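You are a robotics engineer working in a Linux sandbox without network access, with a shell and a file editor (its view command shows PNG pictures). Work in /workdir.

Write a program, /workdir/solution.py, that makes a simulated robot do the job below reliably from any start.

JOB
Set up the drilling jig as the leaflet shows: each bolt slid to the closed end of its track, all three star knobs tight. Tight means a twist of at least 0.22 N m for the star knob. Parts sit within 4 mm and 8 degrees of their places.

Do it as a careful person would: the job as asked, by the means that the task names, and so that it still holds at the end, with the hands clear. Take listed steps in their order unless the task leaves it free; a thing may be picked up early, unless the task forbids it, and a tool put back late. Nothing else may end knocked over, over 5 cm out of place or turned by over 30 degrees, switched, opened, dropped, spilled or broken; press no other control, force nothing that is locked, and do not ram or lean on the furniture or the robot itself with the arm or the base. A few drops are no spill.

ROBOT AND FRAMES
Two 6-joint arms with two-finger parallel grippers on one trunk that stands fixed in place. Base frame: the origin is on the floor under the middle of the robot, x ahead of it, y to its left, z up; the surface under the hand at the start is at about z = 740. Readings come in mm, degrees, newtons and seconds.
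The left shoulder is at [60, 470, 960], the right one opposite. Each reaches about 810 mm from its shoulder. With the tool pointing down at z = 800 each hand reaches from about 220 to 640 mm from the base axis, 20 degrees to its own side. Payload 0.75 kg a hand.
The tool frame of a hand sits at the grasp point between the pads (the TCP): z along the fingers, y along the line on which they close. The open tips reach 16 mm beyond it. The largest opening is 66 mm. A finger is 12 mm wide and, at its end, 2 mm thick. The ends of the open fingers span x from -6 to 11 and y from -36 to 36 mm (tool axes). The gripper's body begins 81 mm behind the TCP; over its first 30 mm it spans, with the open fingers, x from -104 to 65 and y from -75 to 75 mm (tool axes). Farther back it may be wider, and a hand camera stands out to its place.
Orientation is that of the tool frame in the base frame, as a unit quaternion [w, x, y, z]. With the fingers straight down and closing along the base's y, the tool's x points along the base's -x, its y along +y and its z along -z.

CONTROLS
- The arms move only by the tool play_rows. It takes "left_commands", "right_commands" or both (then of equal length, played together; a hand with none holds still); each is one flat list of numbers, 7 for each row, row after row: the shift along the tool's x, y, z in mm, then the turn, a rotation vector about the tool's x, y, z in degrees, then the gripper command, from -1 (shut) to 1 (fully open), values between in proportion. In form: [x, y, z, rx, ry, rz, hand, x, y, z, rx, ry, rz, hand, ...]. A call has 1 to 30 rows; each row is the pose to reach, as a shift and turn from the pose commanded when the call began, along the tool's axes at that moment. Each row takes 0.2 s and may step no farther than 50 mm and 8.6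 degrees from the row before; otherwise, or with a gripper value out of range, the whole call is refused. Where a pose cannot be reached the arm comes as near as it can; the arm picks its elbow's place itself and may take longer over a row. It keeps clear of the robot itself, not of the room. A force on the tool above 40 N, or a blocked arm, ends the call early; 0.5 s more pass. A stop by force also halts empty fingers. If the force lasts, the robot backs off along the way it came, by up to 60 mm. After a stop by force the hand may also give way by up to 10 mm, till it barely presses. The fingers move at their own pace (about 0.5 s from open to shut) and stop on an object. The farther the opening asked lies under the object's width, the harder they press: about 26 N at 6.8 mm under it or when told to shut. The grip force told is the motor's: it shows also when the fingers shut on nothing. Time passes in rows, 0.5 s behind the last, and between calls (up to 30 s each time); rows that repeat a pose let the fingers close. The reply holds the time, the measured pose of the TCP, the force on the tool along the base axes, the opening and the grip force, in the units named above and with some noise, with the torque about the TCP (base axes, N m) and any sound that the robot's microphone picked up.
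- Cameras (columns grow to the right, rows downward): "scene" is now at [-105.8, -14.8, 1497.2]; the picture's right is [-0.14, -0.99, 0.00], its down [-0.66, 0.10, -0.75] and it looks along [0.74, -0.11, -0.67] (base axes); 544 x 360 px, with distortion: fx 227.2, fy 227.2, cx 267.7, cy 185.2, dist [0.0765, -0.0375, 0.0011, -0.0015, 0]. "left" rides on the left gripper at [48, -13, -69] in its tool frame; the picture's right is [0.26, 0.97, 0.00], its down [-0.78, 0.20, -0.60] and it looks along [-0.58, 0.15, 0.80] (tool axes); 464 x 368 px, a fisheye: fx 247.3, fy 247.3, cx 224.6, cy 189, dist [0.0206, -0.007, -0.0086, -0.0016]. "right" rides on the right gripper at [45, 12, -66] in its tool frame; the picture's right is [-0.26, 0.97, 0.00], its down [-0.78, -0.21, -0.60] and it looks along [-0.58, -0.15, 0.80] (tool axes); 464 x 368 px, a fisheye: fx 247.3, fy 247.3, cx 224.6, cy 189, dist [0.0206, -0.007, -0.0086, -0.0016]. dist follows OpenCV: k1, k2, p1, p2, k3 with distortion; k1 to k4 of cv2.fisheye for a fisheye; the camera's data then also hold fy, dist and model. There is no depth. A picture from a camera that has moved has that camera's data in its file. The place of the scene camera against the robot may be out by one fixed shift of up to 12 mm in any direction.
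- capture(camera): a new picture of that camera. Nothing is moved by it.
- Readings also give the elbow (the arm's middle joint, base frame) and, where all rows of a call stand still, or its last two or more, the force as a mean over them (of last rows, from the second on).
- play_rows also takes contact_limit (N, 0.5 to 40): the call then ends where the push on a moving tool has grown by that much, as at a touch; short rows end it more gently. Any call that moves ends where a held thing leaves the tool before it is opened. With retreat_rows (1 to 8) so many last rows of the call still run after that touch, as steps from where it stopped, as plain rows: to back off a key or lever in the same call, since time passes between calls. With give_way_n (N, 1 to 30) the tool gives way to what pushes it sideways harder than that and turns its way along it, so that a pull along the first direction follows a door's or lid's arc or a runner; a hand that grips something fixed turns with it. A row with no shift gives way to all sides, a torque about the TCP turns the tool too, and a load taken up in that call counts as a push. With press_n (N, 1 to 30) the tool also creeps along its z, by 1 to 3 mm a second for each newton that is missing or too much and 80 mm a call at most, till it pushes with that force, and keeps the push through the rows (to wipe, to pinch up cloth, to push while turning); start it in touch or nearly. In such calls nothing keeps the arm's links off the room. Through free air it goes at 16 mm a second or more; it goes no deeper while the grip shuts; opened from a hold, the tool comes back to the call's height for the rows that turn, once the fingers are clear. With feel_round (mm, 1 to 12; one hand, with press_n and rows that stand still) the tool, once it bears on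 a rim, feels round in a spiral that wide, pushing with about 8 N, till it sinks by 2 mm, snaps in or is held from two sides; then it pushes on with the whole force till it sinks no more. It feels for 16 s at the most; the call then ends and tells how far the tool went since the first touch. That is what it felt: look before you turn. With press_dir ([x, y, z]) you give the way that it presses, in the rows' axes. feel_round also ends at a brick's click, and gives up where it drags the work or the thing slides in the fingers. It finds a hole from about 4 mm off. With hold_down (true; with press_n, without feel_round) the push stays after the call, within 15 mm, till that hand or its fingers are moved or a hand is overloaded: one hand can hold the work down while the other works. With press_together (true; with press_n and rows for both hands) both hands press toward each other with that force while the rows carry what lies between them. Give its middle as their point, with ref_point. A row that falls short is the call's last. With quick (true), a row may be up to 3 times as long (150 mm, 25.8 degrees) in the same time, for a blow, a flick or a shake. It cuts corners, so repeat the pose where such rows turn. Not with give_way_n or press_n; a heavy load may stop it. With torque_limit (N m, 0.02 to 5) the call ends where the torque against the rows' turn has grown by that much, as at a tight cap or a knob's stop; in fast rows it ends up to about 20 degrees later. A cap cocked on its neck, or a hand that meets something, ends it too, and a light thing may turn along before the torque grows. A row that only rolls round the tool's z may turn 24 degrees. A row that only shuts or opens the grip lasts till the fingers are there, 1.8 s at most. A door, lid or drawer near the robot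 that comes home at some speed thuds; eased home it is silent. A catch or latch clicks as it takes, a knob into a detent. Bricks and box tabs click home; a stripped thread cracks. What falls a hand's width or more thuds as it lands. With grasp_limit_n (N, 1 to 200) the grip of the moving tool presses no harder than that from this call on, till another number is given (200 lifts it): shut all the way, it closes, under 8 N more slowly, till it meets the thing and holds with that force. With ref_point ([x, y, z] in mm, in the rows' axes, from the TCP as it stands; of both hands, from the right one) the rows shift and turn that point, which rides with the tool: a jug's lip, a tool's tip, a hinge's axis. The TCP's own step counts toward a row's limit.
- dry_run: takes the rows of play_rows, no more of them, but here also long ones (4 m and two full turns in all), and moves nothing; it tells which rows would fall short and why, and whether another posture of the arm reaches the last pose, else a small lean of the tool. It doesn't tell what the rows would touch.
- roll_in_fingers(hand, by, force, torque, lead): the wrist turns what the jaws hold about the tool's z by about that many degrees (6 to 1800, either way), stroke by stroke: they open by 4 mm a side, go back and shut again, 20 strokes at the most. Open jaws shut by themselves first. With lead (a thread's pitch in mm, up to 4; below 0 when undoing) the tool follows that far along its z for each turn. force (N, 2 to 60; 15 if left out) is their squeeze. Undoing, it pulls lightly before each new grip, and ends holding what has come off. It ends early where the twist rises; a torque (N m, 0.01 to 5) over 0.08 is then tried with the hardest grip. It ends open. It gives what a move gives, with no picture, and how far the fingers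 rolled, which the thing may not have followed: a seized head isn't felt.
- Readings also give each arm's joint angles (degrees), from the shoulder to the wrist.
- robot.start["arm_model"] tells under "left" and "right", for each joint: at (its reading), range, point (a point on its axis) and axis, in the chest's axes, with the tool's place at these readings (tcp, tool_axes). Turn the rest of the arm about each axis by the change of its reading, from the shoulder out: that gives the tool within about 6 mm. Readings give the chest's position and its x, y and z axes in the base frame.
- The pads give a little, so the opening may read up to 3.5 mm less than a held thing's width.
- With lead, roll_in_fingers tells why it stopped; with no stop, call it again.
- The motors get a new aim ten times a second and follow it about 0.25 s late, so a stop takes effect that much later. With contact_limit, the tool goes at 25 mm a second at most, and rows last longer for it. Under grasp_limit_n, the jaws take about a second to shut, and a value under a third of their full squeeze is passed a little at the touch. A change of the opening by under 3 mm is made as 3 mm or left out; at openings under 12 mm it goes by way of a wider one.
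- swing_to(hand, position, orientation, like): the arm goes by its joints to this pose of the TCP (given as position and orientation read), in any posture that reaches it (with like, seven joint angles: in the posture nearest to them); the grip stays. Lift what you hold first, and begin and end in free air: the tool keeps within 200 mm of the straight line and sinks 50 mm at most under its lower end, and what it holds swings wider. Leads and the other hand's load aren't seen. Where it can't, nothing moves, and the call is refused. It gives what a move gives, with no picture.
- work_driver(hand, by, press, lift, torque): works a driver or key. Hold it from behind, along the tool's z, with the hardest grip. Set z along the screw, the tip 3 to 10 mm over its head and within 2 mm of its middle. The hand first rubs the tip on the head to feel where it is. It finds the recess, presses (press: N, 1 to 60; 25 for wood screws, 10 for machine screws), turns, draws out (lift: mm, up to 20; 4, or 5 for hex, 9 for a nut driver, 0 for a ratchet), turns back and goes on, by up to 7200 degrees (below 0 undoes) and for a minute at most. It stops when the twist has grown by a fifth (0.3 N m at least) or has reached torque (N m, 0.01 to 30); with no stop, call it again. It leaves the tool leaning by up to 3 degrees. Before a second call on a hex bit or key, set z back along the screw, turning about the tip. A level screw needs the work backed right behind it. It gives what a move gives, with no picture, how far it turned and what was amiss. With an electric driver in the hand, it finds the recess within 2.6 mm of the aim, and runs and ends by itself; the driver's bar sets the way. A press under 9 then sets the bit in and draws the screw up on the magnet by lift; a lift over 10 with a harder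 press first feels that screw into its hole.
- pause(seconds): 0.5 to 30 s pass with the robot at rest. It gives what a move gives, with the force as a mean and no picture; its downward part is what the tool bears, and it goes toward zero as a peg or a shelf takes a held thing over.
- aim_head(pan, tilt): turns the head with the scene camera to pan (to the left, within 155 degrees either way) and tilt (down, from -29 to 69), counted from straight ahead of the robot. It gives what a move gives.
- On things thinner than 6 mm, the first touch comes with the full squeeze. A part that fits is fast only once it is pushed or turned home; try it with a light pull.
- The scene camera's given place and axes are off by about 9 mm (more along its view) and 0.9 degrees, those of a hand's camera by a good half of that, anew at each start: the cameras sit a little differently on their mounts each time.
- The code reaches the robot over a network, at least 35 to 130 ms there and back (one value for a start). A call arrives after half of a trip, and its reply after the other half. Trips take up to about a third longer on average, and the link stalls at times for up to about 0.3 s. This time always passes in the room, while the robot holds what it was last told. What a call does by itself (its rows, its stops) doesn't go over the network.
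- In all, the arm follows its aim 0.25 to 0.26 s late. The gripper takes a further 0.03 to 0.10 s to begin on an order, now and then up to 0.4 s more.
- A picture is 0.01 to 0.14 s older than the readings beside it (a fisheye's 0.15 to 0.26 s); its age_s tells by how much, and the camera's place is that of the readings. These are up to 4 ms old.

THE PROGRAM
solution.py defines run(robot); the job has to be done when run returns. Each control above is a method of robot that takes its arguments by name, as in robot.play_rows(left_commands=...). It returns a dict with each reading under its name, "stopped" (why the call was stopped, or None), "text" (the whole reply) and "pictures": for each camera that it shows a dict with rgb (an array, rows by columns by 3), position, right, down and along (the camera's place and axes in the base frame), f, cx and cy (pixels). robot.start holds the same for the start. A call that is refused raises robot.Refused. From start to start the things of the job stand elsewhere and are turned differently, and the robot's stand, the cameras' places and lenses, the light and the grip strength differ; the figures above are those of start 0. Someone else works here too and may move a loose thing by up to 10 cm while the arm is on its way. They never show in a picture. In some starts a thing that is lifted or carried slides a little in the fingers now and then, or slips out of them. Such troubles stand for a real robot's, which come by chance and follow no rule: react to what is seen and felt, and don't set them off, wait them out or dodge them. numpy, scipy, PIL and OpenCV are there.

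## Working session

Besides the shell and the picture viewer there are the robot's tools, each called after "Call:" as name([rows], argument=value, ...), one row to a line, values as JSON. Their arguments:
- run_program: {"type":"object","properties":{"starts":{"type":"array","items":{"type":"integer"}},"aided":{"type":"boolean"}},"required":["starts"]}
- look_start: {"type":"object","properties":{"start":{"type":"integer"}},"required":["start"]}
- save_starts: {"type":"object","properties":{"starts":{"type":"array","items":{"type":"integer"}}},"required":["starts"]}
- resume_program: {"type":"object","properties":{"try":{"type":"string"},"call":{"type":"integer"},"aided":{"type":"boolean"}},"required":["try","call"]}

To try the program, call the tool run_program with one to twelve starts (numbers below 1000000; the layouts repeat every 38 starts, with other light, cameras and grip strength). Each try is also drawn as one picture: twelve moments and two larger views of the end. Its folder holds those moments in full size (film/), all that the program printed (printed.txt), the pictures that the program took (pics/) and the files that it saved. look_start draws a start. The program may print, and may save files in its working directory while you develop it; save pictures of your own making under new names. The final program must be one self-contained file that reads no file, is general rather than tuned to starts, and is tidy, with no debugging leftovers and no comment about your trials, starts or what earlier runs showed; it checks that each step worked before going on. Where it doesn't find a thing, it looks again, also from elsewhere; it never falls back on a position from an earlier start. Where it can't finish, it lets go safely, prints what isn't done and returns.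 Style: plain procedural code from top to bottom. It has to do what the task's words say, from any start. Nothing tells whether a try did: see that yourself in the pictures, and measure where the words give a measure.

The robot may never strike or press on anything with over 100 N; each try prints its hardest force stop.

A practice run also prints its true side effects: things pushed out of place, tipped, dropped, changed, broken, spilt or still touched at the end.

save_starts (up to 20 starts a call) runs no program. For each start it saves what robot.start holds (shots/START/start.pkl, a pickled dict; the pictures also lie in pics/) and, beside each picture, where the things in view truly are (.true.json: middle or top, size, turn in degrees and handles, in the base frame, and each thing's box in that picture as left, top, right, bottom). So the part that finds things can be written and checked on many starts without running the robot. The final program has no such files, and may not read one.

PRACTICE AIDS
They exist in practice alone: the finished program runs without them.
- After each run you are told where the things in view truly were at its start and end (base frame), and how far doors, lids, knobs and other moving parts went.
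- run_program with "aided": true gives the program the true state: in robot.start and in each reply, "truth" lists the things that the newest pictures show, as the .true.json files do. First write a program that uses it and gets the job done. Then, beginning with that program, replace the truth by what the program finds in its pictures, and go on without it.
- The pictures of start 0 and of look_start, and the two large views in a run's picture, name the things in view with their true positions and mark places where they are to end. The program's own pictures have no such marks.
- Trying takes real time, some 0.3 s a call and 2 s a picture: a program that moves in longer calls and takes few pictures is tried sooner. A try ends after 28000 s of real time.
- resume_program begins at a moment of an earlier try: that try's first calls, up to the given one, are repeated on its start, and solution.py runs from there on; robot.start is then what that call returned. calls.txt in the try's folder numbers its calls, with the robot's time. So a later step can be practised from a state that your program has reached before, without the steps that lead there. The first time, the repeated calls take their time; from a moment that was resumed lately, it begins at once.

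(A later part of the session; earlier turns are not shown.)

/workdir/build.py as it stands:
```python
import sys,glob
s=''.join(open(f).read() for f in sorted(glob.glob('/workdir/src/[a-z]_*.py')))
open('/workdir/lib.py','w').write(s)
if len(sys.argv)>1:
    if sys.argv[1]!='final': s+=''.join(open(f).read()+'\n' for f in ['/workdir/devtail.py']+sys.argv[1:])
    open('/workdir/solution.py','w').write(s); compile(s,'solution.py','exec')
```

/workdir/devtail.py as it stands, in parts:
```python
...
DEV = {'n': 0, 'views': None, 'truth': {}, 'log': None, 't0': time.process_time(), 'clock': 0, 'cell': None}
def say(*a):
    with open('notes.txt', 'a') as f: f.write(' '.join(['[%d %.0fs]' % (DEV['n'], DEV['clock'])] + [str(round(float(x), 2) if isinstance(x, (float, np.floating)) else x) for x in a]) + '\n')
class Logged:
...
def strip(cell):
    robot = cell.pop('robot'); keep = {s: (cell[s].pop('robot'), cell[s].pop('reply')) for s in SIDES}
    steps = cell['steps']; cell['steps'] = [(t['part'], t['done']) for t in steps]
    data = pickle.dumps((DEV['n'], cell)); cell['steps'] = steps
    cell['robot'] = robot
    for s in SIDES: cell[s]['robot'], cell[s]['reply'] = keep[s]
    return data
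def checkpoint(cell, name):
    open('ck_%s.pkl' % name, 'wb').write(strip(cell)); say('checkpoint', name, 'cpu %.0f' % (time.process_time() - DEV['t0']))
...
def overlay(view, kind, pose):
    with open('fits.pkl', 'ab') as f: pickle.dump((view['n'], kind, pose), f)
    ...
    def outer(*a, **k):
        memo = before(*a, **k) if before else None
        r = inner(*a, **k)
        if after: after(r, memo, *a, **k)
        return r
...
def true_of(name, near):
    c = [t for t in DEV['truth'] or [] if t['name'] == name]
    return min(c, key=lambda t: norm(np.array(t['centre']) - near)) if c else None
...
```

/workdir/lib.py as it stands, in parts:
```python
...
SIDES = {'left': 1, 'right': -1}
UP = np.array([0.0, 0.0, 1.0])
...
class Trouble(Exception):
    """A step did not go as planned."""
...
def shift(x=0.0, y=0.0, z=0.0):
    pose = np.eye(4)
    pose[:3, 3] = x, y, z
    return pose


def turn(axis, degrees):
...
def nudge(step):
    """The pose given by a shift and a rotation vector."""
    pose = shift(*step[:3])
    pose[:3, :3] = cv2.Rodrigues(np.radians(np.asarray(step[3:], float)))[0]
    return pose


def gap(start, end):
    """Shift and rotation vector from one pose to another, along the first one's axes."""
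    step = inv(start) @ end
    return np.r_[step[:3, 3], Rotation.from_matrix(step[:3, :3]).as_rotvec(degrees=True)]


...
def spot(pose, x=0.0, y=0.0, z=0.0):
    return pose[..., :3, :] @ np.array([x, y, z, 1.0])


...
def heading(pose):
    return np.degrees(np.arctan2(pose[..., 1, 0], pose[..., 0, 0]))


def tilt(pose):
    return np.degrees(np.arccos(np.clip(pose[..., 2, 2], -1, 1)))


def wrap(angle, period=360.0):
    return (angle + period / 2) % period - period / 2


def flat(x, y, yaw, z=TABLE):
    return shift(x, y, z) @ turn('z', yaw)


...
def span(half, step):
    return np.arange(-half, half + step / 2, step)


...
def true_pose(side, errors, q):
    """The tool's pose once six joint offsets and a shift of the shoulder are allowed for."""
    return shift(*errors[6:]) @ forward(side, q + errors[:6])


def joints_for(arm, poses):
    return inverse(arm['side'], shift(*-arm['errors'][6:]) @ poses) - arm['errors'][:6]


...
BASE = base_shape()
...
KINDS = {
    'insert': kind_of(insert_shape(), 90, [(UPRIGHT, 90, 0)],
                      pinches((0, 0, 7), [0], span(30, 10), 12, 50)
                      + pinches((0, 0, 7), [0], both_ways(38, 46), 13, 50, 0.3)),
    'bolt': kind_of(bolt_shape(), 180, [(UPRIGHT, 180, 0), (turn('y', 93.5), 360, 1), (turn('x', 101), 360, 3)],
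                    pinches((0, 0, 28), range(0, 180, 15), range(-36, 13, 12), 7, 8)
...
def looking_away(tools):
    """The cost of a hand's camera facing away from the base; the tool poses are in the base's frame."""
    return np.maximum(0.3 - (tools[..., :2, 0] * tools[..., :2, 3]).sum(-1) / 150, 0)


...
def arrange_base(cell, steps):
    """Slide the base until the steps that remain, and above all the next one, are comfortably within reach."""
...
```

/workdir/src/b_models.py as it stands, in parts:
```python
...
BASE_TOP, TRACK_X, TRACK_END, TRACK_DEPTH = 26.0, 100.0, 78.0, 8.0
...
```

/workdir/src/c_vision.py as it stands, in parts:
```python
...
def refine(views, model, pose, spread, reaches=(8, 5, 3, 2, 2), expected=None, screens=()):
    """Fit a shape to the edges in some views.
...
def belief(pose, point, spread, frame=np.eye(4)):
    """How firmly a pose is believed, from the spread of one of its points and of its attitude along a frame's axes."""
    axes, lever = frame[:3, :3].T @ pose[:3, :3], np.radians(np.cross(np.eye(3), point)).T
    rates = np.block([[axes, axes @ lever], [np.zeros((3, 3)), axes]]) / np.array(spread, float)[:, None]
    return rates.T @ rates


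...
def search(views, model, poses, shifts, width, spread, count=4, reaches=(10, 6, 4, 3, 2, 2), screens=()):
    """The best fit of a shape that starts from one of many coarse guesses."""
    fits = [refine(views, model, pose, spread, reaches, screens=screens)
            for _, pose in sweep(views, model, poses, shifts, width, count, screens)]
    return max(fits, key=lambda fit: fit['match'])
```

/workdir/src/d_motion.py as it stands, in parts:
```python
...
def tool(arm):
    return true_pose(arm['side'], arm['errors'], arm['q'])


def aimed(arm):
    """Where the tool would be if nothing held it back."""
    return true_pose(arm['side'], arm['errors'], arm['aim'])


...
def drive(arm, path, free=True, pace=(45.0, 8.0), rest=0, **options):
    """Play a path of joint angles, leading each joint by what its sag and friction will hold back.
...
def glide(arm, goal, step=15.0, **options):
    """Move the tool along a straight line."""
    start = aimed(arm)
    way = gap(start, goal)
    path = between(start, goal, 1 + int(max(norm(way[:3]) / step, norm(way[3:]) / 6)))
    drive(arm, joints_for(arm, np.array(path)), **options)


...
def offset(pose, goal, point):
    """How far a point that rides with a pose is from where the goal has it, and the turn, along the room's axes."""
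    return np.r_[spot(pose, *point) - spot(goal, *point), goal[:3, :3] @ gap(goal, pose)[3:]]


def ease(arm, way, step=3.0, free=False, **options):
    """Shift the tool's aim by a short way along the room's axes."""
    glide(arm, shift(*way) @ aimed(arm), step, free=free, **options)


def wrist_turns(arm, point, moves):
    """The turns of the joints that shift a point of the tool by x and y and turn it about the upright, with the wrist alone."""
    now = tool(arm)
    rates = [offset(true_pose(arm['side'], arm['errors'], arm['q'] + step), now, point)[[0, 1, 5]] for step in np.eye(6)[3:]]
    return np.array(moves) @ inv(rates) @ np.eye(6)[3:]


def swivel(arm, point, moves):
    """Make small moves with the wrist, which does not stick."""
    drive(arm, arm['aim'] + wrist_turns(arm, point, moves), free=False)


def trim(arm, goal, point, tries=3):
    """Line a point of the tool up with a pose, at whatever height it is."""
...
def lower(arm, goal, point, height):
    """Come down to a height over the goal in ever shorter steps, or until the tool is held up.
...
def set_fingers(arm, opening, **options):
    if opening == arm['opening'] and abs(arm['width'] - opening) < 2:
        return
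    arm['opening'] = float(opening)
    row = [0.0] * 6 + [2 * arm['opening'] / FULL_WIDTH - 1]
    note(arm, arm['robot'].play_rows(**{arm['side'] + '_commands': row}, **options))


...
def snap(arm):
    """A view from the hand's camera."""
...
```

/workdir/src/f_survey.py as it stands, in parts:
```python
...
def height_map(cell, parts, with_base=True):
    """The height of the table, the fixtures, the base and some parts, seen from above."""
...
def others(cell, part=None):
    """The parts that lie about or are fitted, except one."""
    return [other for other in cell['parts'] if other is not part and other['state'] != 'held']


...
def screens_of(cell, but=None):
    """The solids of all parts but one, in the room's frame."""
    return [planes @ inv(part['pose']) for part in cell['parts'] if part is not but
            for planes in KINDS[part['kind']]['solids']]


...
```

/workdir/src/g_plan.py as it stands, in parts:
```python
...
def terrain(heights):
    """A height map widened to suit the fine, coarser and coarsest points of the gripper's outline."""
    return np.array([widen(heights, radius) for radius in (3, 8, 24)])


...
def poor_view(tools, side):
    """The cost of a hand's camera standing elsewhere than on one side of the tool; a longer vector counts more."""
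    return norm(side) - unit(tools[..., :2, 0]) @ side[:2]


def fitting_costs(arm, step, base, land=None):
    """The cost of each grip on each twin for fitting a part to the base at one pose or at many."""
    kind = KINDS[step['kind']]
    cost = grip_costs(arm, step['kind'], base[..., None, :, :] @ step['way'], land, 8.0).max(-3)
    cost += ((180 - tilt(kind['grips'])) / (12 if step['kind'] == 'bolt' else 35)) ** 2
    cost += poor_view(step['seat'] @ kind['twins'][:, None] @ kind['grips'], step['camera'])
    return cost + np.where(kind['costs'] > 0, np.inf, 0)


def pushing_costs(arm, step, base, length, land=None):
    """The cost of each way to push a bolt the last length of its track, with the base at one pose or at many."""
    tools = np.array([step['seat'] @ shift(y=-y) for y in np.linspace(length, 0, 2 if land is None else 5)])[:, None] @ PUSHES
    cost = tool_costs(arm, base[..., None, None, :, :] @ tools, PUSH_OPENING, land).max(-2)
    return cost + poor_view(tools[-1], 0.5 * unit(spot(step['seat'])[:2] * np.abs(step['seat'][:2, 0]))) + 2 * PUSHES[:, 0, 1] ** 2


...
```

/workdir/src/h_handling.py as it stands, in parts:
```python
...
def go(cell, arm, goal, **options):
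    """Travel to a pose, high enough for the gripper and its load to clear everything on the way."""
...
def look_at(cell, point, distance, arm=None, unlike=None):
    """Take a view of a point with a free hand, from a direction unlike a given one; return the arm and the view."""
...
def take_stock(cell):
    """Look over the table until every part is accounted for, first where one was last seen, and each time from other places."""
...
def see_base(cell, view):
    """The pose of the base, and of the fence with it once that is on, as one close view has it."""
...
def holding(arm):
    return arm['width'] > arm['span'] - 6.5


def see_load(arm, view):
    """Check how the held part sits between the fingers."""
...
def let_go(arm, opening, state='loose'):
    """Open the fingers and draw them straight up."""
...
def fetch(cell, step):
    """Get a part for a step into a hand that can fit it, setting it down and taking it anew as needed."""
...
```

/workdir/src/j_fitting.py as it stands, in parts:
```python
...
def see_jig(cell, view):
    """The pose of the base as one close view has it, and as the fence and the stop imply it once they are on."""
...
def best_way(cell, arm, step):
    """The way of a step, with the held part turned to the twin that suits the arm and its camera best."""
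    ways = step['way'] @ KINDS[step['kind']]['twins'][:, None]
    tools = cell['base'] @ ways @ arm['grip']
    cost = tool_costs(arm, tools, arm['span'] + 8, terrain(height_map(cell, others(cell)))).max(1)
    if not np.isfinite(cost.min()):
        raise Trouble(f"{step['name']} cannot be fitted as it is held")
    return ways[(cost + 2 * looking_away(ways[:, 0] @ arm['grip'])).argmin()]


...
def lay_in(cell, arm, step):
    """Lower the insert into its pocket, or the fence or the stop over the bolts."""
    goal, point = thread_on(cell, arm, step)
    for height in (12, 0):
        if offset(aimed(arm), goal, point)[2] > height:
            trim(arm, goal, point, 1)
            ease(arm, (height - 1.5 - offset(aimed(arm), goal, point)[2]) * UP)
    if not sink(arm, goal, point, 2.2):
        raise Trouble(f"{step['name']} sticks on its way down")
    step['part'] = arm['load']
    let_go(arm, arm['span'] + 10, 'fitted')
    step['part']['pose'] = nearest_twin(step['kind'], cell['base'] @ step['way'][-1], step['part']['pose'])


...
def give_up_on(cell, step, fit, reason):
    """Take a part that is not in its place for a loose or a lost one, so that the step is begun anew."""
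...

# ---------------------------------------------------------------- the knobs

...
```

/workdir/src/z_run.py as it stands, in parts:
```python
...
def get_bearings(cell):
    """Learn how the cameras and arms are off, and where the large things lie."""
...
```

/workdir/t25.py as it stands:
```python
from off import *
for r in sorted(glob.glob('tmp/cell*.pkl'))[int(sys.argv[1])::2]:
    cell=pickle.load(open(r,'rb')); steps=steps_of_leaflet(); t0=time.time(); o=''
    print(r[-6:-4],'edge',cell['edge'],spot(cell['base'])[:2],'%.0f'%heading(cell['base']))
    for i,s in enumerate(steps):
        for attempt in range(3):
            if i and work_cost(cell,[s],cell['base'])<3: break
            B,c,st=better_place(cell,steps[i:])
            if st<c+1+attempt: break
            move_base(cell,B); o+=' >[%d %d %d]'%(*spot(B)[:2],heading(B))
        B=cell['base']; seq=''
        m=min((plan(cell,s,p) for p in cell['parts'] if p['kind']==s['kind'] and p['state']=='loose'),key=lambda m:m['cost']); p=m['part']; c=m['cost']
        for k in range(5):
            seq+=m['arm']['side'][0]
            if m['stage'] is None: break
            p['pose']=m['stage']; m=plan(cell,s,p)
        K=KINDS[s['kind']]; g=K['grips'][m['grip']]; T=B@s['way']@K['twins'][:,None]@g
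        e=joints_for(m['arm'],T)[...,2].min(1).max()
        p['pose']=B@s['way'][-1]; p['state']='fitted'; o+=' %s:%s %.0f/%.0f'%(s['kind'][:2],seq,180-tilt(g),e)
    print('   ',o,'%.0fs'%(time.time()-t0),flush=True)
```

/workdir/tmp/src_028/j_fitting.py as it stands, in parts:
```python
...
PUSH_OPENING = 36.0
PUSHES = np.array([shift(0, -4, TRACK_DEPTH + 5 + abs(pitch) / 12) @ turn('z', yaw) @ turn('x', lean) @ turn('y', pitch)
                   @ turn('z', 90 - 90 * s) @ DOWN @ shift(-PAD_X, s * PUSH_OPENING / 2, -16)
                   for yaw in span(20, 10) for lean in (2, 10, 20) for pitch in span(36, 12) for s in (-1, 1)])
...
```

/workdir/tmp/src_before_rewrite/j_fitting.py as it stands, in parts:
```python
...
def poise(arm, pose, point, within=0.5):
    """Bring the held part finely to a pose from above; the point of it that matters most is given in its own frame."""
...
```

```bash
cd /workdir; python - <<'E'
s=open('src/j_fitting.py').read()
a=s.index("@@BOLTS"); b=s.index("# ---------------------------------------------------------------- the knobs")
new='''def stand_up(cell, arm, stand):
    """Stand the held bolt on the base and grip it anew: it is then upright, and the base's top tells its height."""
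    go(cell, arm, shift(z=18) @ cell['base'] @ stand @ arm['grip'], rest=2)
    view = snap(arm)
    see_load(arm, view)
    goal = see_base(cell, view) @ stand @ arm['grip']
    glide(arm, shift(z=4) @ goal, step=6, rest=1)
    lower(arm, goal, spot(inv(arm['grip'])), -7)
    set_fingers(arm, 14)
    set_fingers(arm, 0)
    view = snap(arm)
    base = see_base(cell, view)
    held = inv(base) @ view['tool'] @ inv(arm['grip'])
    pose = base @ flat(*spot(held, z=24)[:2], heading(held), BASE_TOP)
    frame = turn('z', heading(view['tool']))
    fit = search([view], KINDS['bolt'], [pose @ turn('z', yaw) for yaw in span(12, 3)], np.outer(span(4, 1), frame[:3, 0]), 1.2,
                 belief(pose, (0, 0, 0), [2, 0.5, 0.1, 0.5, 0.3, 5], frame), 3, (6, 4, 3, 2, 2))
    say(' stood', gap(base @ held, fit['pose']), fit['match'], 'w', arm['width']); overlay(view, 'bolt', fit['pose'])
    if not holding(arm):
        raise Trouble('the bolt has left the fingers')
    arm['grip'] = inv(fit['pose']) @ view['tool']


def enter_track(cell, arm, step):
    pass


def find_in_track(cell, arm, step):
    """See how far a bolt in its track is from the closed end, looking from elsewhere too if it does not show at once."""
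    seat, bolt, view = step['seat'], step['part'], snap(arm)
    guess, track = spot(inv(cell['base'] @ seat) @ bolt['pose'])[1], np.arange(2, 8 - step['length'], -3)
    for next_look in (guess, track[-1], track.mean(), None):
        jig = see_jig(cell, view)[step['on']]
        screens = screens_of(cell, bolt) + [planes @ inv(cell['base']) for planes in BASE['solids']]
        for places, needed in ((track[np.abs(track - guess) < 10], 0.22), (track, 0.38)):
            fit = max((refine([view], KINDS['bolt'], jig @ seat @ shift(y=y), [0.7, 2, 0.7, 2.5, 1, 1], (5, 3, 2, 2), screens=screens)
                       for y in places), key=lambda fit: fit['across y'])
            say(' in track', gap(jig @ seat, fit['pose']), fit['across y']); overlay(view, 'bolt', fit['pose'])
            if fit['across y'] > needed:
                y = spot(inv(jig @ seat) @ fit['pose'])[1]
                bolt['pose'] = cell['base'] @ seat @ shift(y=y)
                return -y
        if next_look is not None:
            view = look_at(cell, spot(cell['base'] @ seat, 0, next_look, 20), 170, arm, spot(view['eye']))[1]
    give_up_on(cell, step, {'match': 0}, 'is not in its track')


def push_home(cell, step):
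    """Push a bolt along its track, low on its shank and with the inside of one finger, so that it cannot bind."""
    seat, bolt = step['seat'], step['part']
    left = norm(spot(bolt['pose']) - spot(cell['base'] @ seat))
    land = terrain(height_map(cell, others(cell, bolt)))
    costs = np.array([pushing_costs(cell[side], step, cell['base'], left + 8, land) for side in SIDES])
    costs += [[0.5 * (norm(spot(tool(cell[side])) - spot(bolt['pose'])) > 150)] for side in SIDES]
    a, k = np.unravel_index(costs.argmin(), costs.shape)
    say('push', a, costs.min(), 180 - tilt(PUSHES[k]))
    if not np.isfinite(costs[a, k]):
        raise Trouble(f"{step['name']} cannot be reached")
    arm = cell[list(SIDES)[a]]

    def at(to_go, height=0):
        return jig @ seat @ shift(0, -to_go, height) @ PUSHES[k]

    for attempt in range(5):
        jig, arm['opening'] = cell['base'], PUSH_OPENING
        go(cell, arm, at(left + 10, 38), rest=2)
        left = find_in_track(cell, arm, step)
        if left < 1.2 + 0.35 * attempt:
            return
        jig, arm['opening'] = cell['base'], PUSH_OPENING
        if norm(spot(tool(arm)) - spot(at(left + 10, 38))) > 15:
            go(cell, arm, at(left + 10, 38), rest=2)
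            jig = see_jig(cell, snap(arm))[step['on']]
        poise(arm, at(left + 9, 0.5), (0, 0, 16))
        for to_go in np.linspace(left, 4, 2 + int(left / 45)):
            glide(arm, at(to_go), step=7, rest=1)
        jig = see_jig(cell, snap(arm))[step['on']]
        for to_go in (0, -2, -3):
            trim(arm, at(to_go), (0, 0, 16), 1)
        glide(arm, at(8, 2), step=8)
        bolt['pose'], left = cell['base'] @ seat, 0
    raise Trouble(f"{step['name']} does not reach the end of its track")


'''
s=s[:a]+new+s[b:]
s=s.replace("step['way'][-1]","step['seat']")
s=s.replace("(cost + 2 * looking_away(ways[:, 0] @ arm['grip'])).argmin()","(cost + 2 * poor_view(ways[:, 0] @ arm['grip'], step['camera'])).argmin()")
open('src/j_fitting.py','w').write(s)
E
cat > x9.py <<'E'
_print=print
def print(*a,**k): say('PRINT',*a)
rng=np.random.default_rng()
def trial_enter(cell, arm, step):
    stand, _, mouth = best_way(cell, arm, step)
    nose = spot(mouth) + 11 * step['toward']
    def at(depth, height=0, tip=0):
        return jig @ shift(*nose + depth * step['toward'] + height * UP) @ nudge([0,0,0,*tip*np.cross(step['toward'],UP)]) @ shift(*-nose) @ mouth @ arm['grip']
    def where(pose=None):
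        off=offset(tool(arm) if pose is None else pose, at(0), point)
        return np.array([off[:3]@np.cross(along,UP), off[:3]@along, off[2]])
    hs=[0.7]+list(rng.permutation([-1.2,-0.3,0.7,0.7,1.5,2.4,3.2]))+[0.7,1.5,0,0.7]
    for k,height in enumerate(hs):
        if k%4==0: stand_up(cell, arm, stand)
        jig = cell['base']; point = spot(inv(mouth @ arm['grip']), *nose)
        if k%4==0: go(cell, arm, at(-5, height+16, -3))
        along = jig[:3, :3] @ step['toward']
        poise(arm, at(-5, height + 6, -3), point)
        jig = see_jig(cell, snap(arm))[step['on']]; before=cell['base']
        log=[where()]
        trim(arm, at(-2), point)
        rate = offset(true_pose(arm['side'], arm['errors'], arm['q'] + wrist_turns(arm, point, [*5*along[:2],0])), tool(arm), point)[2]/5
        lower(arm, at(0), point, height - 5*rate)
        log.append(where())
        trim(arm, at(0), point, 2)
        log.append(where())
        wig=int(rng.integers(2)); wrist=int(rng.integers(2))
        side=np.cross(along,UP)[:2]
        def path(length):
            n=int(length/1.1)
            return [np.r_[along[:2]*length*(i+1)/n + wig*0.9*side*np.sin((i+1)/n*2*np.pi*round(n/4)), wig*2*np.sin((i+1)/n*np.pi*round(n/3))] for i in range(n)]
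        swivel(arm, point, path(7.5))
        log.append(where())
        if wrist: swivel(arm, point, path(10))
        else:
            start=aimed(arm)
            drive(arm, joints_for(arm, np.array([shift(*along*d) @ start for d in np.linspace(0,10,10)[1:]])) + wrist_turns(arm, point, np.array(path(10)) - np.outer(np.linspace(0,10,10)[1:],np.r_[along[:2],0])), free=False, rest=1)
        log.append(where())
        view = snap(arm)
        jig = see_jig(cell, view)[step['on']]
        end=where(view['tool']); ok=end[1]>11 and abs(end[2])<3.5
        tb=true_of('track bolt',spot(view['tool']))
        say('TRIAL',json.dumps({'h':float(height),'ok':bool(ok),'log':np.round(log,1).tolist(),'end':end.round(1).tolist(),'pushed':round(float(norm(gap(before,cell['base'])[:2])),1),
           'lean':round(float(180-tilt(tool(arm)))),'rate':round(float(rate),2),'head':round(float(heading(inv(jig)@tool(arm)))),'elbow':round(float(arm['q'][2])),'side':arm['side'],'step':step['name'],
           'wig':wig,'wrist':wrist,'tilt':tb and tb['tilt'],'yaw':tb and round(wrap(tb['yaw']-true_of('jig base',spot(jig))['yaw'],90)),'z':tb and tb['centre'][2]}))
        if ok and k>=7:
            step['part'] = arm['load']
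            let_go(arm, 24, 'fitted')
            step['part']['pose'] = cell['base'] @ shift(*end[1] * step['toward']) @ mouth
            return
        back=6+where(aimed(arm))[1]
        if wrist: swivel(arm, point, [np.r_[-along[:2]*d,0] for d in np.linspace(0,back,7)[1:]])
        else: ease(arm, -back * along, step=4)
    raise Trouble('no entry')
def work(cell,steps):
    cell['steps']=steps
    try:
        try: get_bearings(cell)
        except Trouble as t: say('TROUBLE',t); get_bearings(cell)
        take_stock(cell); arrange_base(cell,steps); checkpoint(cell,'%d'%DEV['n'])
        for k in (1,2):
            step=steps[k]; say('STEP',step['name'])
            arrange_base(cell,steps[k:])
            trial_enter(cell,fetch(cell,step),step)
            try: push_home(cell,step)
            except Trouble as t: say('TROUBLE',t)
    except Exception: say('CRASH',traceback.format_exc())
    say('cpu',time.process_time()-DEV['t0'])
_run=run
def run(robot): _run(Logged(robot))
E
cat > t26.py <<'E'
import glob,json,sys
for p in sorted(glob.glob('runs/%s_*/notes.txt'%sys.argv[1])):
    print(p.split('/')[1]); last=None
    for l in open(p):
        if 'TRIAL' in l:
            t=json.loads(l[l.index('{'):]); key=(t['step'])
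            if key!=last: print('  ',t['step'],t['side'],'lean',t['lean'],'rate',t['rate'],'head',t['head'],'elbow',t['elbow']); last=key
            L=t['log']
            print('   ',l[1:l.index(' ')],'OK' if t['ok'] else '--','g%dw%d'%(t['wig'],t['wrist']),'h',t['h'],' '.join('%.1f/%.1f'%(a[1],a[2]) for a in L[2:]),'=> %.1f %.0f %.1f'%tuple(t['end']),'p',t['pushed'],'t',t['tilt'],t['yaw'],t['z'])
        elif 'Trouble' in l or 'TROUBLE' in l or 'Error' in l: print('  ',l.strip()[:150])
E
sed -i "s/p\['pose'\]=B@s\['way'\]\[-1\]/p['pose']=B@s['seat']/" t25.py
python build.py x9.py; (timeout 280 python t25.py 0 > tmp/p0.txt &  timeout 280 python t25.py 1 > tmp/p1.txt; wait); cat tmp/p0.txt tmp/p1.txt
```

```text
38 edge 291.0 [534.1 -28.2] 88
     >[406 -8 87] in:r 20/62 bo:lr 0/51 bo:l 12/51 fe:r 0/57 kn:lr 0/94 kn:l 0/87 bo:l 12/81 st:r 9/57 kn:lr 0/67 5s
50 edge 300.0 [479.8 -72.7] -28
     >[415 -72 -67] in:r 0/86 bo:l 0/67 bo:lr 0/105 fe:r 0/57 kn:l 0/49 kn:lr 0/52 bo:lr 0/78 st:r 18/78 kn:lrr 0/45 6s
58 edge 294.0 [527.9  38.5] 4
     >[364 -1 14] in:r 0/62 bo:lr 0/104 bo:lr 12/43 fe:r 10/56 kn:l 0/87 kn:lll 0/62 >[409 78 44] bo:l 0/52 st:rl 9/53 kn:lll 0/74 9s
61 edge 339.0 [516.6 -37.9] -175
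     >[409 -97 -175] in:r 0/71 bo:lr 24/41 bo:l 0/60 fe:r 0/78 kn:lrr 0/57 kn:lrr 0/108 bo:lr 12/100 st:r 50/103 kn:lrr 0/65 8s
64 edge 300.0 [468.9 -48.9] -93
     >[370 -28 -93] in:r 0/81 bo:l 0/98 bo:lr 0/110 fe:r 0/57 kn:l 0/55 kn:lr 0/77 bo:lr 0/101 st:r 45/74 kn:lll 0/45 4s
70 edge 288.0 [476.2  81.4] 58
     >[358 61 87] in:rl 0/75 bo:lr 12/53 bo:l 0/73 fe:r 10/45 kn:l 0/56 kn:l 0/111 bo:l 0/99 st:rl 50/107 kn:l 0/67 5s
41 edge 252.0 [421.   74.3] 84
     >[367 74 73] in:rl 0/72 bo:lr 0/49 bo:l 0/57 fe:r 20/56 kn:l 0/71 kn:l 0/109 bo:ll 0/90 st:rl 0/68 kn:l 0/72 6s
52 edge 297.0 [470.   8.] 89
     >[397 -31 88] in:r 10/53 bo:lr 0/53 bo:l 12/50 fe:r 0/62 kn:lr 0/97 kn:l 0/85 bo:ll 0/72 st:r 18/52 kn:lrr 0/71 5s
60 edge 243.0 [456.1  58.6] -168
     >[313 78 -167] in:r 20/53 bo:l 0/91 bo:l 0/118 fe:r 10/51 kn:l 0/49 kn:l 0/76 bo:l 0/93 st:rl 18/100 kn:lll 0/76 6s
62 edge 300.0 [502.7  24.2] -109
     >[415 44 -109] in:r 20/69 bo:l 0/101 bo:l 0/47 fe:r 20/53 kn:l 0/45 kn:lr 0/55 bo:lrr 0/83 st:rl 9/72 kn:lll 0/53 5s
69 edge 291.0 [488.8  37.8] -92
     >[406 17 -92] in:r 0/59 bo:l 0/103 bo:lr 0/95 fe:r 20/57 kn:l 0/59 kn:lrr 0/53 bo:lrr 0/85 st:rrll 40/91 kn:lll 0/53 4s
73 edge 357.0 [571.9  80.6] 3
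     >[427 120 3] in:rl 10/74 bo:l 0/65 bo:l 24/45 >[427 20 43] fe:r 10/38 kn:l 0/69 kn:lll 0/74 bo:ll 12/45 st:r 45/54 kn:lll 0/51 7s
```

Call:
run_program(starts=[1,4,5,6,8,9,10,11,15,16], aided=true)

```text
start 1: the program ran to its end; ended at 483 s after 365 calls; force stops 0; side effects: none; picture: runs/030_start1/film.png
truly, at the start (base frame, mm): jig base middle [555.0, 80.0, 753.0], turned -90.0 degrees; backing insert middle [445.0, -380.0, 745.0], turned 4.0 degrees; jig fence middle [500.0, -169.0, 765.0], turned 180.0 degrees; fence stop middle [516.0, -296.0, 760.0], turned 159.0 degrees; track bolt middle [411.0, 339.0, 769.0], turned -32.0 degrees; track bolt middle [456.0, 385.0, 769.0], turned 44.0 degrees; track bolt middle [590.0, 322.0, 769.0], turned -90.0 degrees; star knob middle [442.0, 292.0, 767.0], turned 83.0 degrees; star knob middle [515.0, 398.0, 767.0], turned 90.0 degrees; star knob middle [574.0, 396.0, 767.0], turned 67.0 degrees; knob board middle [515.0, 360.0, 744.0], turned -90.0 degrees
truly, at the end (base frame, mm): jig base middle [436.0, 58.0, 753.0], turned -106.0 degrees; backing insert middle [445.0, -380.0, 745.0], turned 4.0 degrees; jig fence middle [500.0, -169.0, 765.0], turned 180.0 degrees; fence stop middle [516.0, -296.0, 760.0], turned 159.0 degrees; track bolt middle [321.0, -45.0, 786.0], turned 81.0 degrees; star knob middle [515.0, 398.0, 767.0], turned 90.0 degrees; star knob middle [574.0, 396.0, 767.0], turned 67.0 degrees; fence board middle [500.0, -220.0, 761.0], turned -90.0 degrees

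start 4: the program ran to its end; ended at 766 s after 592 calls; force stops 0; side effects: none; picture: runs/030_start4/film.png
truly, at the start (base frame, mm): jig base middle [547.0, 44.0, 753.0], turned -8.0 degrees; backing insert middle [521.0, -382.0, 754.0], turned 44.0 degrees; jig fence middle [546.0, -216.0, 765.0], turned -161.0 degrees; fence stop middle [394.0, -407.0, 755.0], turned 120.0 degrees; track bolt middle [506.0, 220.0, 769.0], turned -63.0 degrees; track bolt middle [565.0, 222.0, 769.0], turned -90.0 degrees; track bolt middle [640.0, 222.0, 769.0], turned -90.0 degrees; star knob middle [471.0, 270.0, 767.0], turned 14.0 degrees; star knob middle [565.0, 298.0, 767.0], turned 90.0 degrees; star knob middle [689.0, 339.0, 758.0], turned -8.0 degrees; knob board middle [565.0, 260.0, 744.0], turned -90.0 degrees
truly, at the end (base frame, mm): jig base middle [475.0, 7.0, 753.0], turned -66.0 degrees; backing insert middle [521.0, -382.0, 754.0], turned 44.0 degrees; jig fence middle [546.0, -216.0, 765.0], turned -161.0 degrees; fence stop middle [394.0, -407.0, 755.0], turned 120.0 degrees; track bolt middle [374.0, 53.0, 770.0], turned 22.0 degrees; track bolt middle [495.0, 125.0, 778.0], turned 114.0 degrees; track bolt middle [578.0, -56.0, 778.0], turned -66.0 degrees; star knob middle [471.0, 270.0, 767.0], turned 14.0 degrees; star knob middle [565.0, 298.0, 767.0], turned 90.0 degrees; star knob middle [689.0, 339.0, 758.0], turned -8.0 degrees; fence board middle [550.0, -320.0, 761.0], turned -90.0 degrees; leaflet middle [882.0, 22.0, 873.0], turned -96.0 degrees; knob board middle [565.0, 260.0, 744.0], turned -90.0 degrees

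start 5: the program ran to its end; ended at 647 s after 523 calls; force stops 0; side effects: jig bolt2 on the floor; picture: runs/030_start5/film.png
truly, at the start (base frame, mm): jig base middle [514.0, 125.0, 753.0], turned -177.0 degrees; jig fence middle [491.0, -170.0, 765.0], turned 179.0 degrees; fence stop middle [480.0, -272.0, 760.0], turned 99.0 degrees; track bolt middle [440.0, 323.0, 769.0], turned -90.0 degrees; track bolt middle [515.0, 323.0, 769.0], turned -90.0 degrees; star knob middle [439.0, 368.0, 767.0], turned 41.0 degrees; star knob middle [525.0, 271.0, 758.0], turned -10.0 degrees; star knob middle [590.0, 398.0, 767.0], turned 90.0 degrees; knob board middle [515.0, 360.0, 744.0], turned -90.0 degrees; fence board middle [490.0, -220.0, 761.0], turned -91.0 degrees
truly, at the end (base frame, mm): jig base middle [394.0, 94.0, 752.0], turned -167.0 degrees; backing insert middle [506.0, -381.0, 745.0], turned -83.0 degrees; jig fence middle [491.0, -170.0, 765.0], turned 179.0 degrees; fence stop middle [480.0, -272.0, 760.0], turned 99.0 degrees; track bolt middle [441.0, 342.0, 769.0], turned -94.0 degrees; track bolt middle [111.0, 749.0, 5.0], turned -43.0 degrees; star knob middle [443.0, 387.0, 767.0], turned 37.0 degrees; star knob middle [473.0, 283.0, 756.0], turned -115.0 degrees; star knob middle [596.0, 406.0, 767.0], turned 86.0 degrees; fence board middle [490.0, -220.0, 761.0], turned -91.0 degrees; knob board middle [519.0, 374.0, 744.0], turned -94.0 degrees

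start 6: the program ran to its end; ended at 683 s after 535 calls; force stops 0; side effects: none; picture: runs/030_start6/film.png
truly, at the start (base frame, mm): jig base middle [474.0, 27.0, 753.0], turned 50.0 degrees; backing insert middle [583.0, -403.0, 750.0], turned -46.0 degrees; jig fence middle [500.0, -219.0, 765.0], turned -180.0 degrees; fence stop middle [497.0, -319.0, 760.0], turned -128.0 degrees; track bolt middle [436.0, 296.0, 769.0], turned -113.0 degrees; track bolt middle [515.0, 273.0, 769.0], turned -90.0 degrees; track bolt middle [567.0, 270.0, 769.0], turned 50.0 degrees; star knob middle [455.0, 345.0, 767.0], turned 114.0 degrees; star knob middle [515.0, 348.0, 767.0], turned 90.0 degrees; star knob middle [620.0, 374.0, 767.0], turned 106.0 degrees; knob board middle [515.0, 310.0, 744.0], turned -90.0 degrees; fence board middle [500.0, -270.0, 761.0], turned -90.0 degrees
truly, at the end (base frame, mm): jig base middle [349.0, 31.0, 752.0], turned 83.0 degrees; backing insert middle [583.0, -403.0, 750.0], turned -46.0 degrees; jig fence middle [500.0, -219.0, 765.0], turned -180.0 degrees; fence stop middle [497.0, -319.0, 760.0], turned -128.0 degrees; track bolt middle [436.0, 296.0, 769.0], turned -113.0 degrees; track bolt middle [293.0, 138.0, 776.0], turned -97.0 degrees; track bolt middle [273.0, -60.0, 776.0], turned -97.0 degrees; star knob middle [455.0, 345.0, 767.0], turned 114.0 degrees; star knob middle [620.0, 374.0, 767.0], turned 106.0 degrees; knob board middle [515.0, 310.0, 744.0], turned -90.0 degrees; fence board middle [500.0, -270.0, 761.0], turned -90.0 degrees

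start 8: the program ran to its end; ended at 590 s after 457 calls; force stops 0; side effects: none; picture: runs/030_start8/film.png
truly, at the start (base frame, mm): jig base middle [555.0, 72.0, 753.0], turned -176.0 degrees; backing insert middle [554.0, -410.0, 745.0], turned -126.0 degrees; jig fence middle [550.0, -219.0, 765.0], turned -180.0 degrees; fence stop middle [435.0, -377.0, 756.0], turned -23.0 degrees; track bolt middle [496.0, 241.0, 769.0], turned -102.0 degrees; track bolt middle [565.0, 273.0, 769.0], turned -90.0 degrees; track bolt middle [640.0, 273.0, 769.0], turned -90.0 degrees; star knob middle [461.0, 337.0, 767.0], turned -26.0 degrees; star knob middle [560.0, 334.0, 767.0], turned -86.0 degrees; star knob middle [636.0, 331.0, 767.0], turned -87.0 degrees; knob board middle [565.0, 310.0, 744.0], turned -90.0 degrees; fence board middle [550.0, -270.0, 761.0], turned -90.0 degrees
truly, at the end (base frame, mm): jig base middle [457.0, 35.0, 753.0], turned -111.0 degrees; backing insert middle [554.0, -410.0, 745.0], turned -126.0 degrees; jig fence middle [550.0, -219.0, 765.0], turned -180.0 degrees; fence stop middle [435.0, -377.0, 756.0], turned -23.0 degrees; track bolt middle [323.0, -20.0, 777.0], turned 68.0 degrees; track bolt middle [556.0, 105.0, 778.0], turned 68.0 degrees; track bolt middle [639.0, 274.0, 769.0], turned -91.0 degrees; star knob middle [461.0, 340.0, 767.0], turned -27.0 degrees; star knob middle [560.0, 336.0, 767.0], turned -87.0 degrees; star knob middle [636.0, 332.0, 767.0], turned -87.0 degrees; fence board middle [550.0, -270.0, 761.0], turned -90.0 degrees; knob board middle [564.0, 312.0, 744.0], turned -91.0 degrees

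start 9: the program ran to its end; ended at 142 s after 59 calls; force stops 0; side effects: none; picture: runs/030_start9/film.png
truly, at the start (base frame, mm): jig base middle [452.0, -85.0, 753.0], turned -92.0 degrees; backing insert middle [481.0, -478.0, 753.0], turned -117.0 degrees; jig fence middle [504.0, -320.0, 765.0], turned 176.0 degrees; fence stop middle [604.0, -464.0, 756.0], turned -3.0 degrees; track bolt middle [393.0, 235.0, 760.0], turned -92.0 degrees; track bolt middle [523.0, 192.0, 769.0], turned -180.0 degrees; track bolt middle [594.0, 170.0, 769.0], turned -94.0 degrees; star knob middle [449.0, 220.0, 767.0], turned -172.0 degrees; star knob middle [523.0, 249.0, 767.0], turned 86.0 degrees; star knob middle [598.0, 244.0, 767.0], turned 86.0 degrees; knob board middle [521.0, 212.0, 744.0], turned -94.0 degrees; fence board middle [501.0, -370.0, 761.0], turned -94.0 degrees
truly, at the end (base frame, mm): jig base middle [546.0, -108.0, 753.0], turned -98.0 degrees; backing insert middle [481.0, -478.0, 753.0], turned -117.0 degrees; jig fence middle [504.0, -320.0, 765.0], turned 176.0 degrees; fence stop middle [604.0, -464.0, 756.0], turned -3.0 degrees; track bolt middle [393.0, 235.0, 760.0], turned -92.0 degrees; track bolt middle [523.0, 192.0, 769.0], turned -180.0 degrees; star knob middle [449.0, 220.0, 767.0], turned -172.0 degrees; star knob middle [523.0, 249.0, 767.0], turned 86.0 degrees; knob board middle [521.0, 212.0, 744.0], turned -94.0 degrees; fence board middle [501.0, -370.0, 761.0], turned -94.0 degrees; leaflet middle [794.0, -52.0, 873.0], turned -91.0 degrees

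start 10: the program ran to its end; ended at 512 s after 327 calls; force stops 1, the hardest at 42 N; side effects: none; picture: runs/030_start10/film.png
truly, at the start (base frame, mm): jig base middle [511.0, -37.0, 753.0], turned 180.0 degrees; backing insert middle [392.0, -376.0, 753.0], turned 70.0 degrees; jig fence middle [500.0, -219.0, 765.0], turned -180.0 degrees; fence stop middle [600.0, -407.0, 751.0], turned -41.0 degrees; track bolt middle [455.0, 264.0, 769.0], turned 14.0 degrees; track bolt middle [515.0, 273.0, 769.0], turned -90.0 degrees; track bolt middle [590.0, 289.0, 769.0], turned 68.0 degrees; star knob middle [391.0, 369.0, 758.0], turned -1.0 degrees; star knob middle [512.0, 358.0, 767.0], turned -142.0 degrees; star knob middle [590.0, 363.0, 767.0], turned -4.0 degrees; knob board middle [515.0, 310.0, 744.0], turned -90.0 degrees; fence board middle [500.0, -270.0, 761.0], turned -90.0 degrees
truly, at the end (base frame, mm): jig base middle [375.0, -53.0, 752.0], turned 173.0 degrees; backing insert middle [392.0, -376.0, 753.0], turned 71.0 degrees; jig fence middle [500.0, -220.0, 765.0], turned 180.0 degrees; fence stop middle [600.0, -407.0, 751.0], turned -41.0 degrees; track bolt middle [459.0, 257.0, 769.0], turned 14.0 degrees; track bolt middle [499.0, 73.0, 745.0], turned 80.0 degrees; track bolt middle [594.0, 282.0, 769.0], turned 68.0 degrees; star knob middle [356.0, 375.0, 758.0], turned 29.0 degrees; star knob middle [504.0, 291.0, 765.0], turned 167.0 degrees; star knob middle [599.0, 331.0, 765.0], turned 9.0 degrees; knob board middle [519.0, 302.0, 744.0], turned -90.0 degrees; fence board middle [500.0, -270.0, 761.0], turned -90.0 degrees; leaflet middle [807.0, -11.0, 873.0], turned -86.0 degrees

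start 11: the program ran to its end; ended at 709 s after 540 calls; force stops 0; side effects: none; picture: runs/030_start11/film.png
truly, at the start (base frame, mm): jig base middle [485.0, -57.0, 753.0], turned 124.0 degrees; backing insert middle [429.0, -480.0, 754.0], turned -166.0 degrees; jig fence middle [510.0, -308.0, 765.0], turned -178.0 degrees; fence stop middle [508.0, -443.0, 760.0], turned 60.0 degrees; track bolt middle [392.0, 184.0, 760.0], turned -13.0 degrees; track bolt middle [515.0, 173.0, 769.0], turned -90.0 degrees; track bolt middle [590.0, 173.0, 769.0], turned -90.0 degrees; star knob middle [447.0, 218.0, 767.0], turned 125.0 degrees; star knob middle [521.0, 268.0, 767.0], turned 37.0 degrees; star knob middle [590.0, 248.0, 767.0], turned 90.0 degrees; fence board middle [488.0, -370.0, 761.0], turned -84.0 degrees; leaflet middle [809.0, -82.0, 873.0], turned -92.0 degrees
truly, at the end (base frame, mm): jig base middle [344.0, -65.0, 753.0], turned 110.0 degrees; backing insert middle [429.0, -480.0, 754.0], turned -166.0 degrees; jig fence middle [510.0, -308.0, 765.0], turned -178.0 degrees; fence stop middle [508.0, -443.0, 760.0], turned 60.0 degrees; track bolt middle [313.0, -182.0, 778.0], turned -71.0 degrees; track bolt middle [246.0, 6.0, 778.0], turned -70.0 degrees; track bolt middle [590.0, 173.0, 769.0], turned -90.0 degrees; star knob middle [521.0, 268.0, 767.0], turned 37.0 degrees; star knob middle [590.0, 248.0, 767.0], turned 90.0 degrees; fence board middle [488.0, -370.0, 761.0], turned -84.0 degrees; knob board middle [515.0, 210.0, 744.0], turned -90.0 degrees

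start 15: the program ran to its end; ended at 495 s after 361 calls; force stops 0; side effects: jig bolt2 is still touched; picture: runs/030_start15/film.png
truly, at the start (base frame, mm): jig base middle [442.0, 193.0, 753.0], turned 172.0 degrees; backing insert middle [321.0, -210.0, 754.0], turned -68.0 degrees; jig fence middle [450.0, -119.0, 765.0], turned -180.0 degrees; fence stop middle [476.0, -312.0, 751.0], turned -68.0 degrees; track bolt middle [385.0, 340.0, 769.0], turned -142.0 degrees; track bolt middle [465.0, 397.0, 769.0], turned 67.0 degrees; track bolt middle [544.0, 371.0, 769.0], turned -88.0 degrees; star knob middle [345.0, 452.0, 758.0], turned 21.0 degrees; star knob middle [408.0, 424.0, 767.0], turned -94.0 degrees; star knob middle [570.0, 466.0, 767.0], turned 70.0 degrees; fence board middle [450.0, -170.0, 761.0], turned -90.0 degrees; knob board middle [467.0, 406.0, 744.0], turned -88.0 degrees
truly, at the end (base frame, mm): jig base middle [345.0, 136.0, 764.0], turned -176.0 degrees; backing insert middle [321.0, -210.0, 754.0], turned -68.0 degrees; jig fence middle [450.0, -119.0, 765.0], turned -180.0 degrees; fence stop middle [476.0, -312.0, 751.0], turned -68.0 degrees; track bolt middle [238.0, 225.0, 801.0], turned 6.0 degrees; star knob middle [345.0, 452.0, 758.0], turned 21.0 degrees; star knob middle [570.0, 466.0, 767.0], turned 70.0 degrees; knob board middle [467.0, 406.0, 744.0], turned -88.0 degrees; fence board middle [450.0, -170.0, 761.0], turned -90.0 degrees

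start 16: the program ran to its end; ended at 761 s after 648 calls; force stops 0; side effects: none; picture: runs/030_start16/film.png
truly, at the start (base frame, mm): jig base middle [514.0, 26.0, 753.0], turned -54.0 degrees; backing insert middle [407.0, -426.0, 745.0], turned 135.0 degrees; jig fence middle [529.0, -229.0, 765.0], turned 6.0 degrees; fence stop middle [519.0, -406.0, 751.0], turned -32.0 degrees; track bolt middle [409.0, 307.0, 769.0], turned 70.0 degrees; track bolt middle [515.0, 273.0, 769.0], turned -90.0 degrees; track bolt middle [600.0, 296.0, 769.0], turned -107.0 degrees; star knob middle [418.0, 394.0, 758.0], turned -98.0 degrees; star knob middle [486.0, 329.0, 767.0], turned -54.0 degrees; star knob middle [590.0, 348.0, 767.0], turned 90.0 degrees; knob board middle [515.0, 310.0, 744.0], turned -90.0 degrees; fence board middle [500.0, -270.0, 761.0], turned -90.0 degrees
truly, at the end (base frame, mm): jig base middle [448.0, 7.0, 753.0], turned -89.0 degrees; backing insert middle [407.0, -426.0, 745.0], turned 135.0 degrees; jig fence middle [529.0, -229.0, 765.0], turned 6.0 degrees; fence stop middle [519.0, -406.0, 751.0], turned -32.0 degrees; track bolt middle [518.0, -93.0, 778.0], turned 91.0 degrees; track bolt middle [513.0, 108.0, 778.0], turned 93.0 degrees; track bolt middle [600.0, 296.0, 769.0], turned -107.0 degrees; star knob middle [418.0, 394.0, 758.0], turned -98.0 degrees; star knob middle [486.0, 329.0, 767.0], turned -54.0 degrees; star knob middle [590.0, 348.0, 767.0], turned 90.0 degrees; fence board middle [500.0, -270.0, 761.0], turned -90.0 degrees; leaflet middle [838.0, -74.0, 873.0], turned -92.0 degrees; knob board middle [515.0, 310.0, 744.0], turned -90.0 degrees
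```

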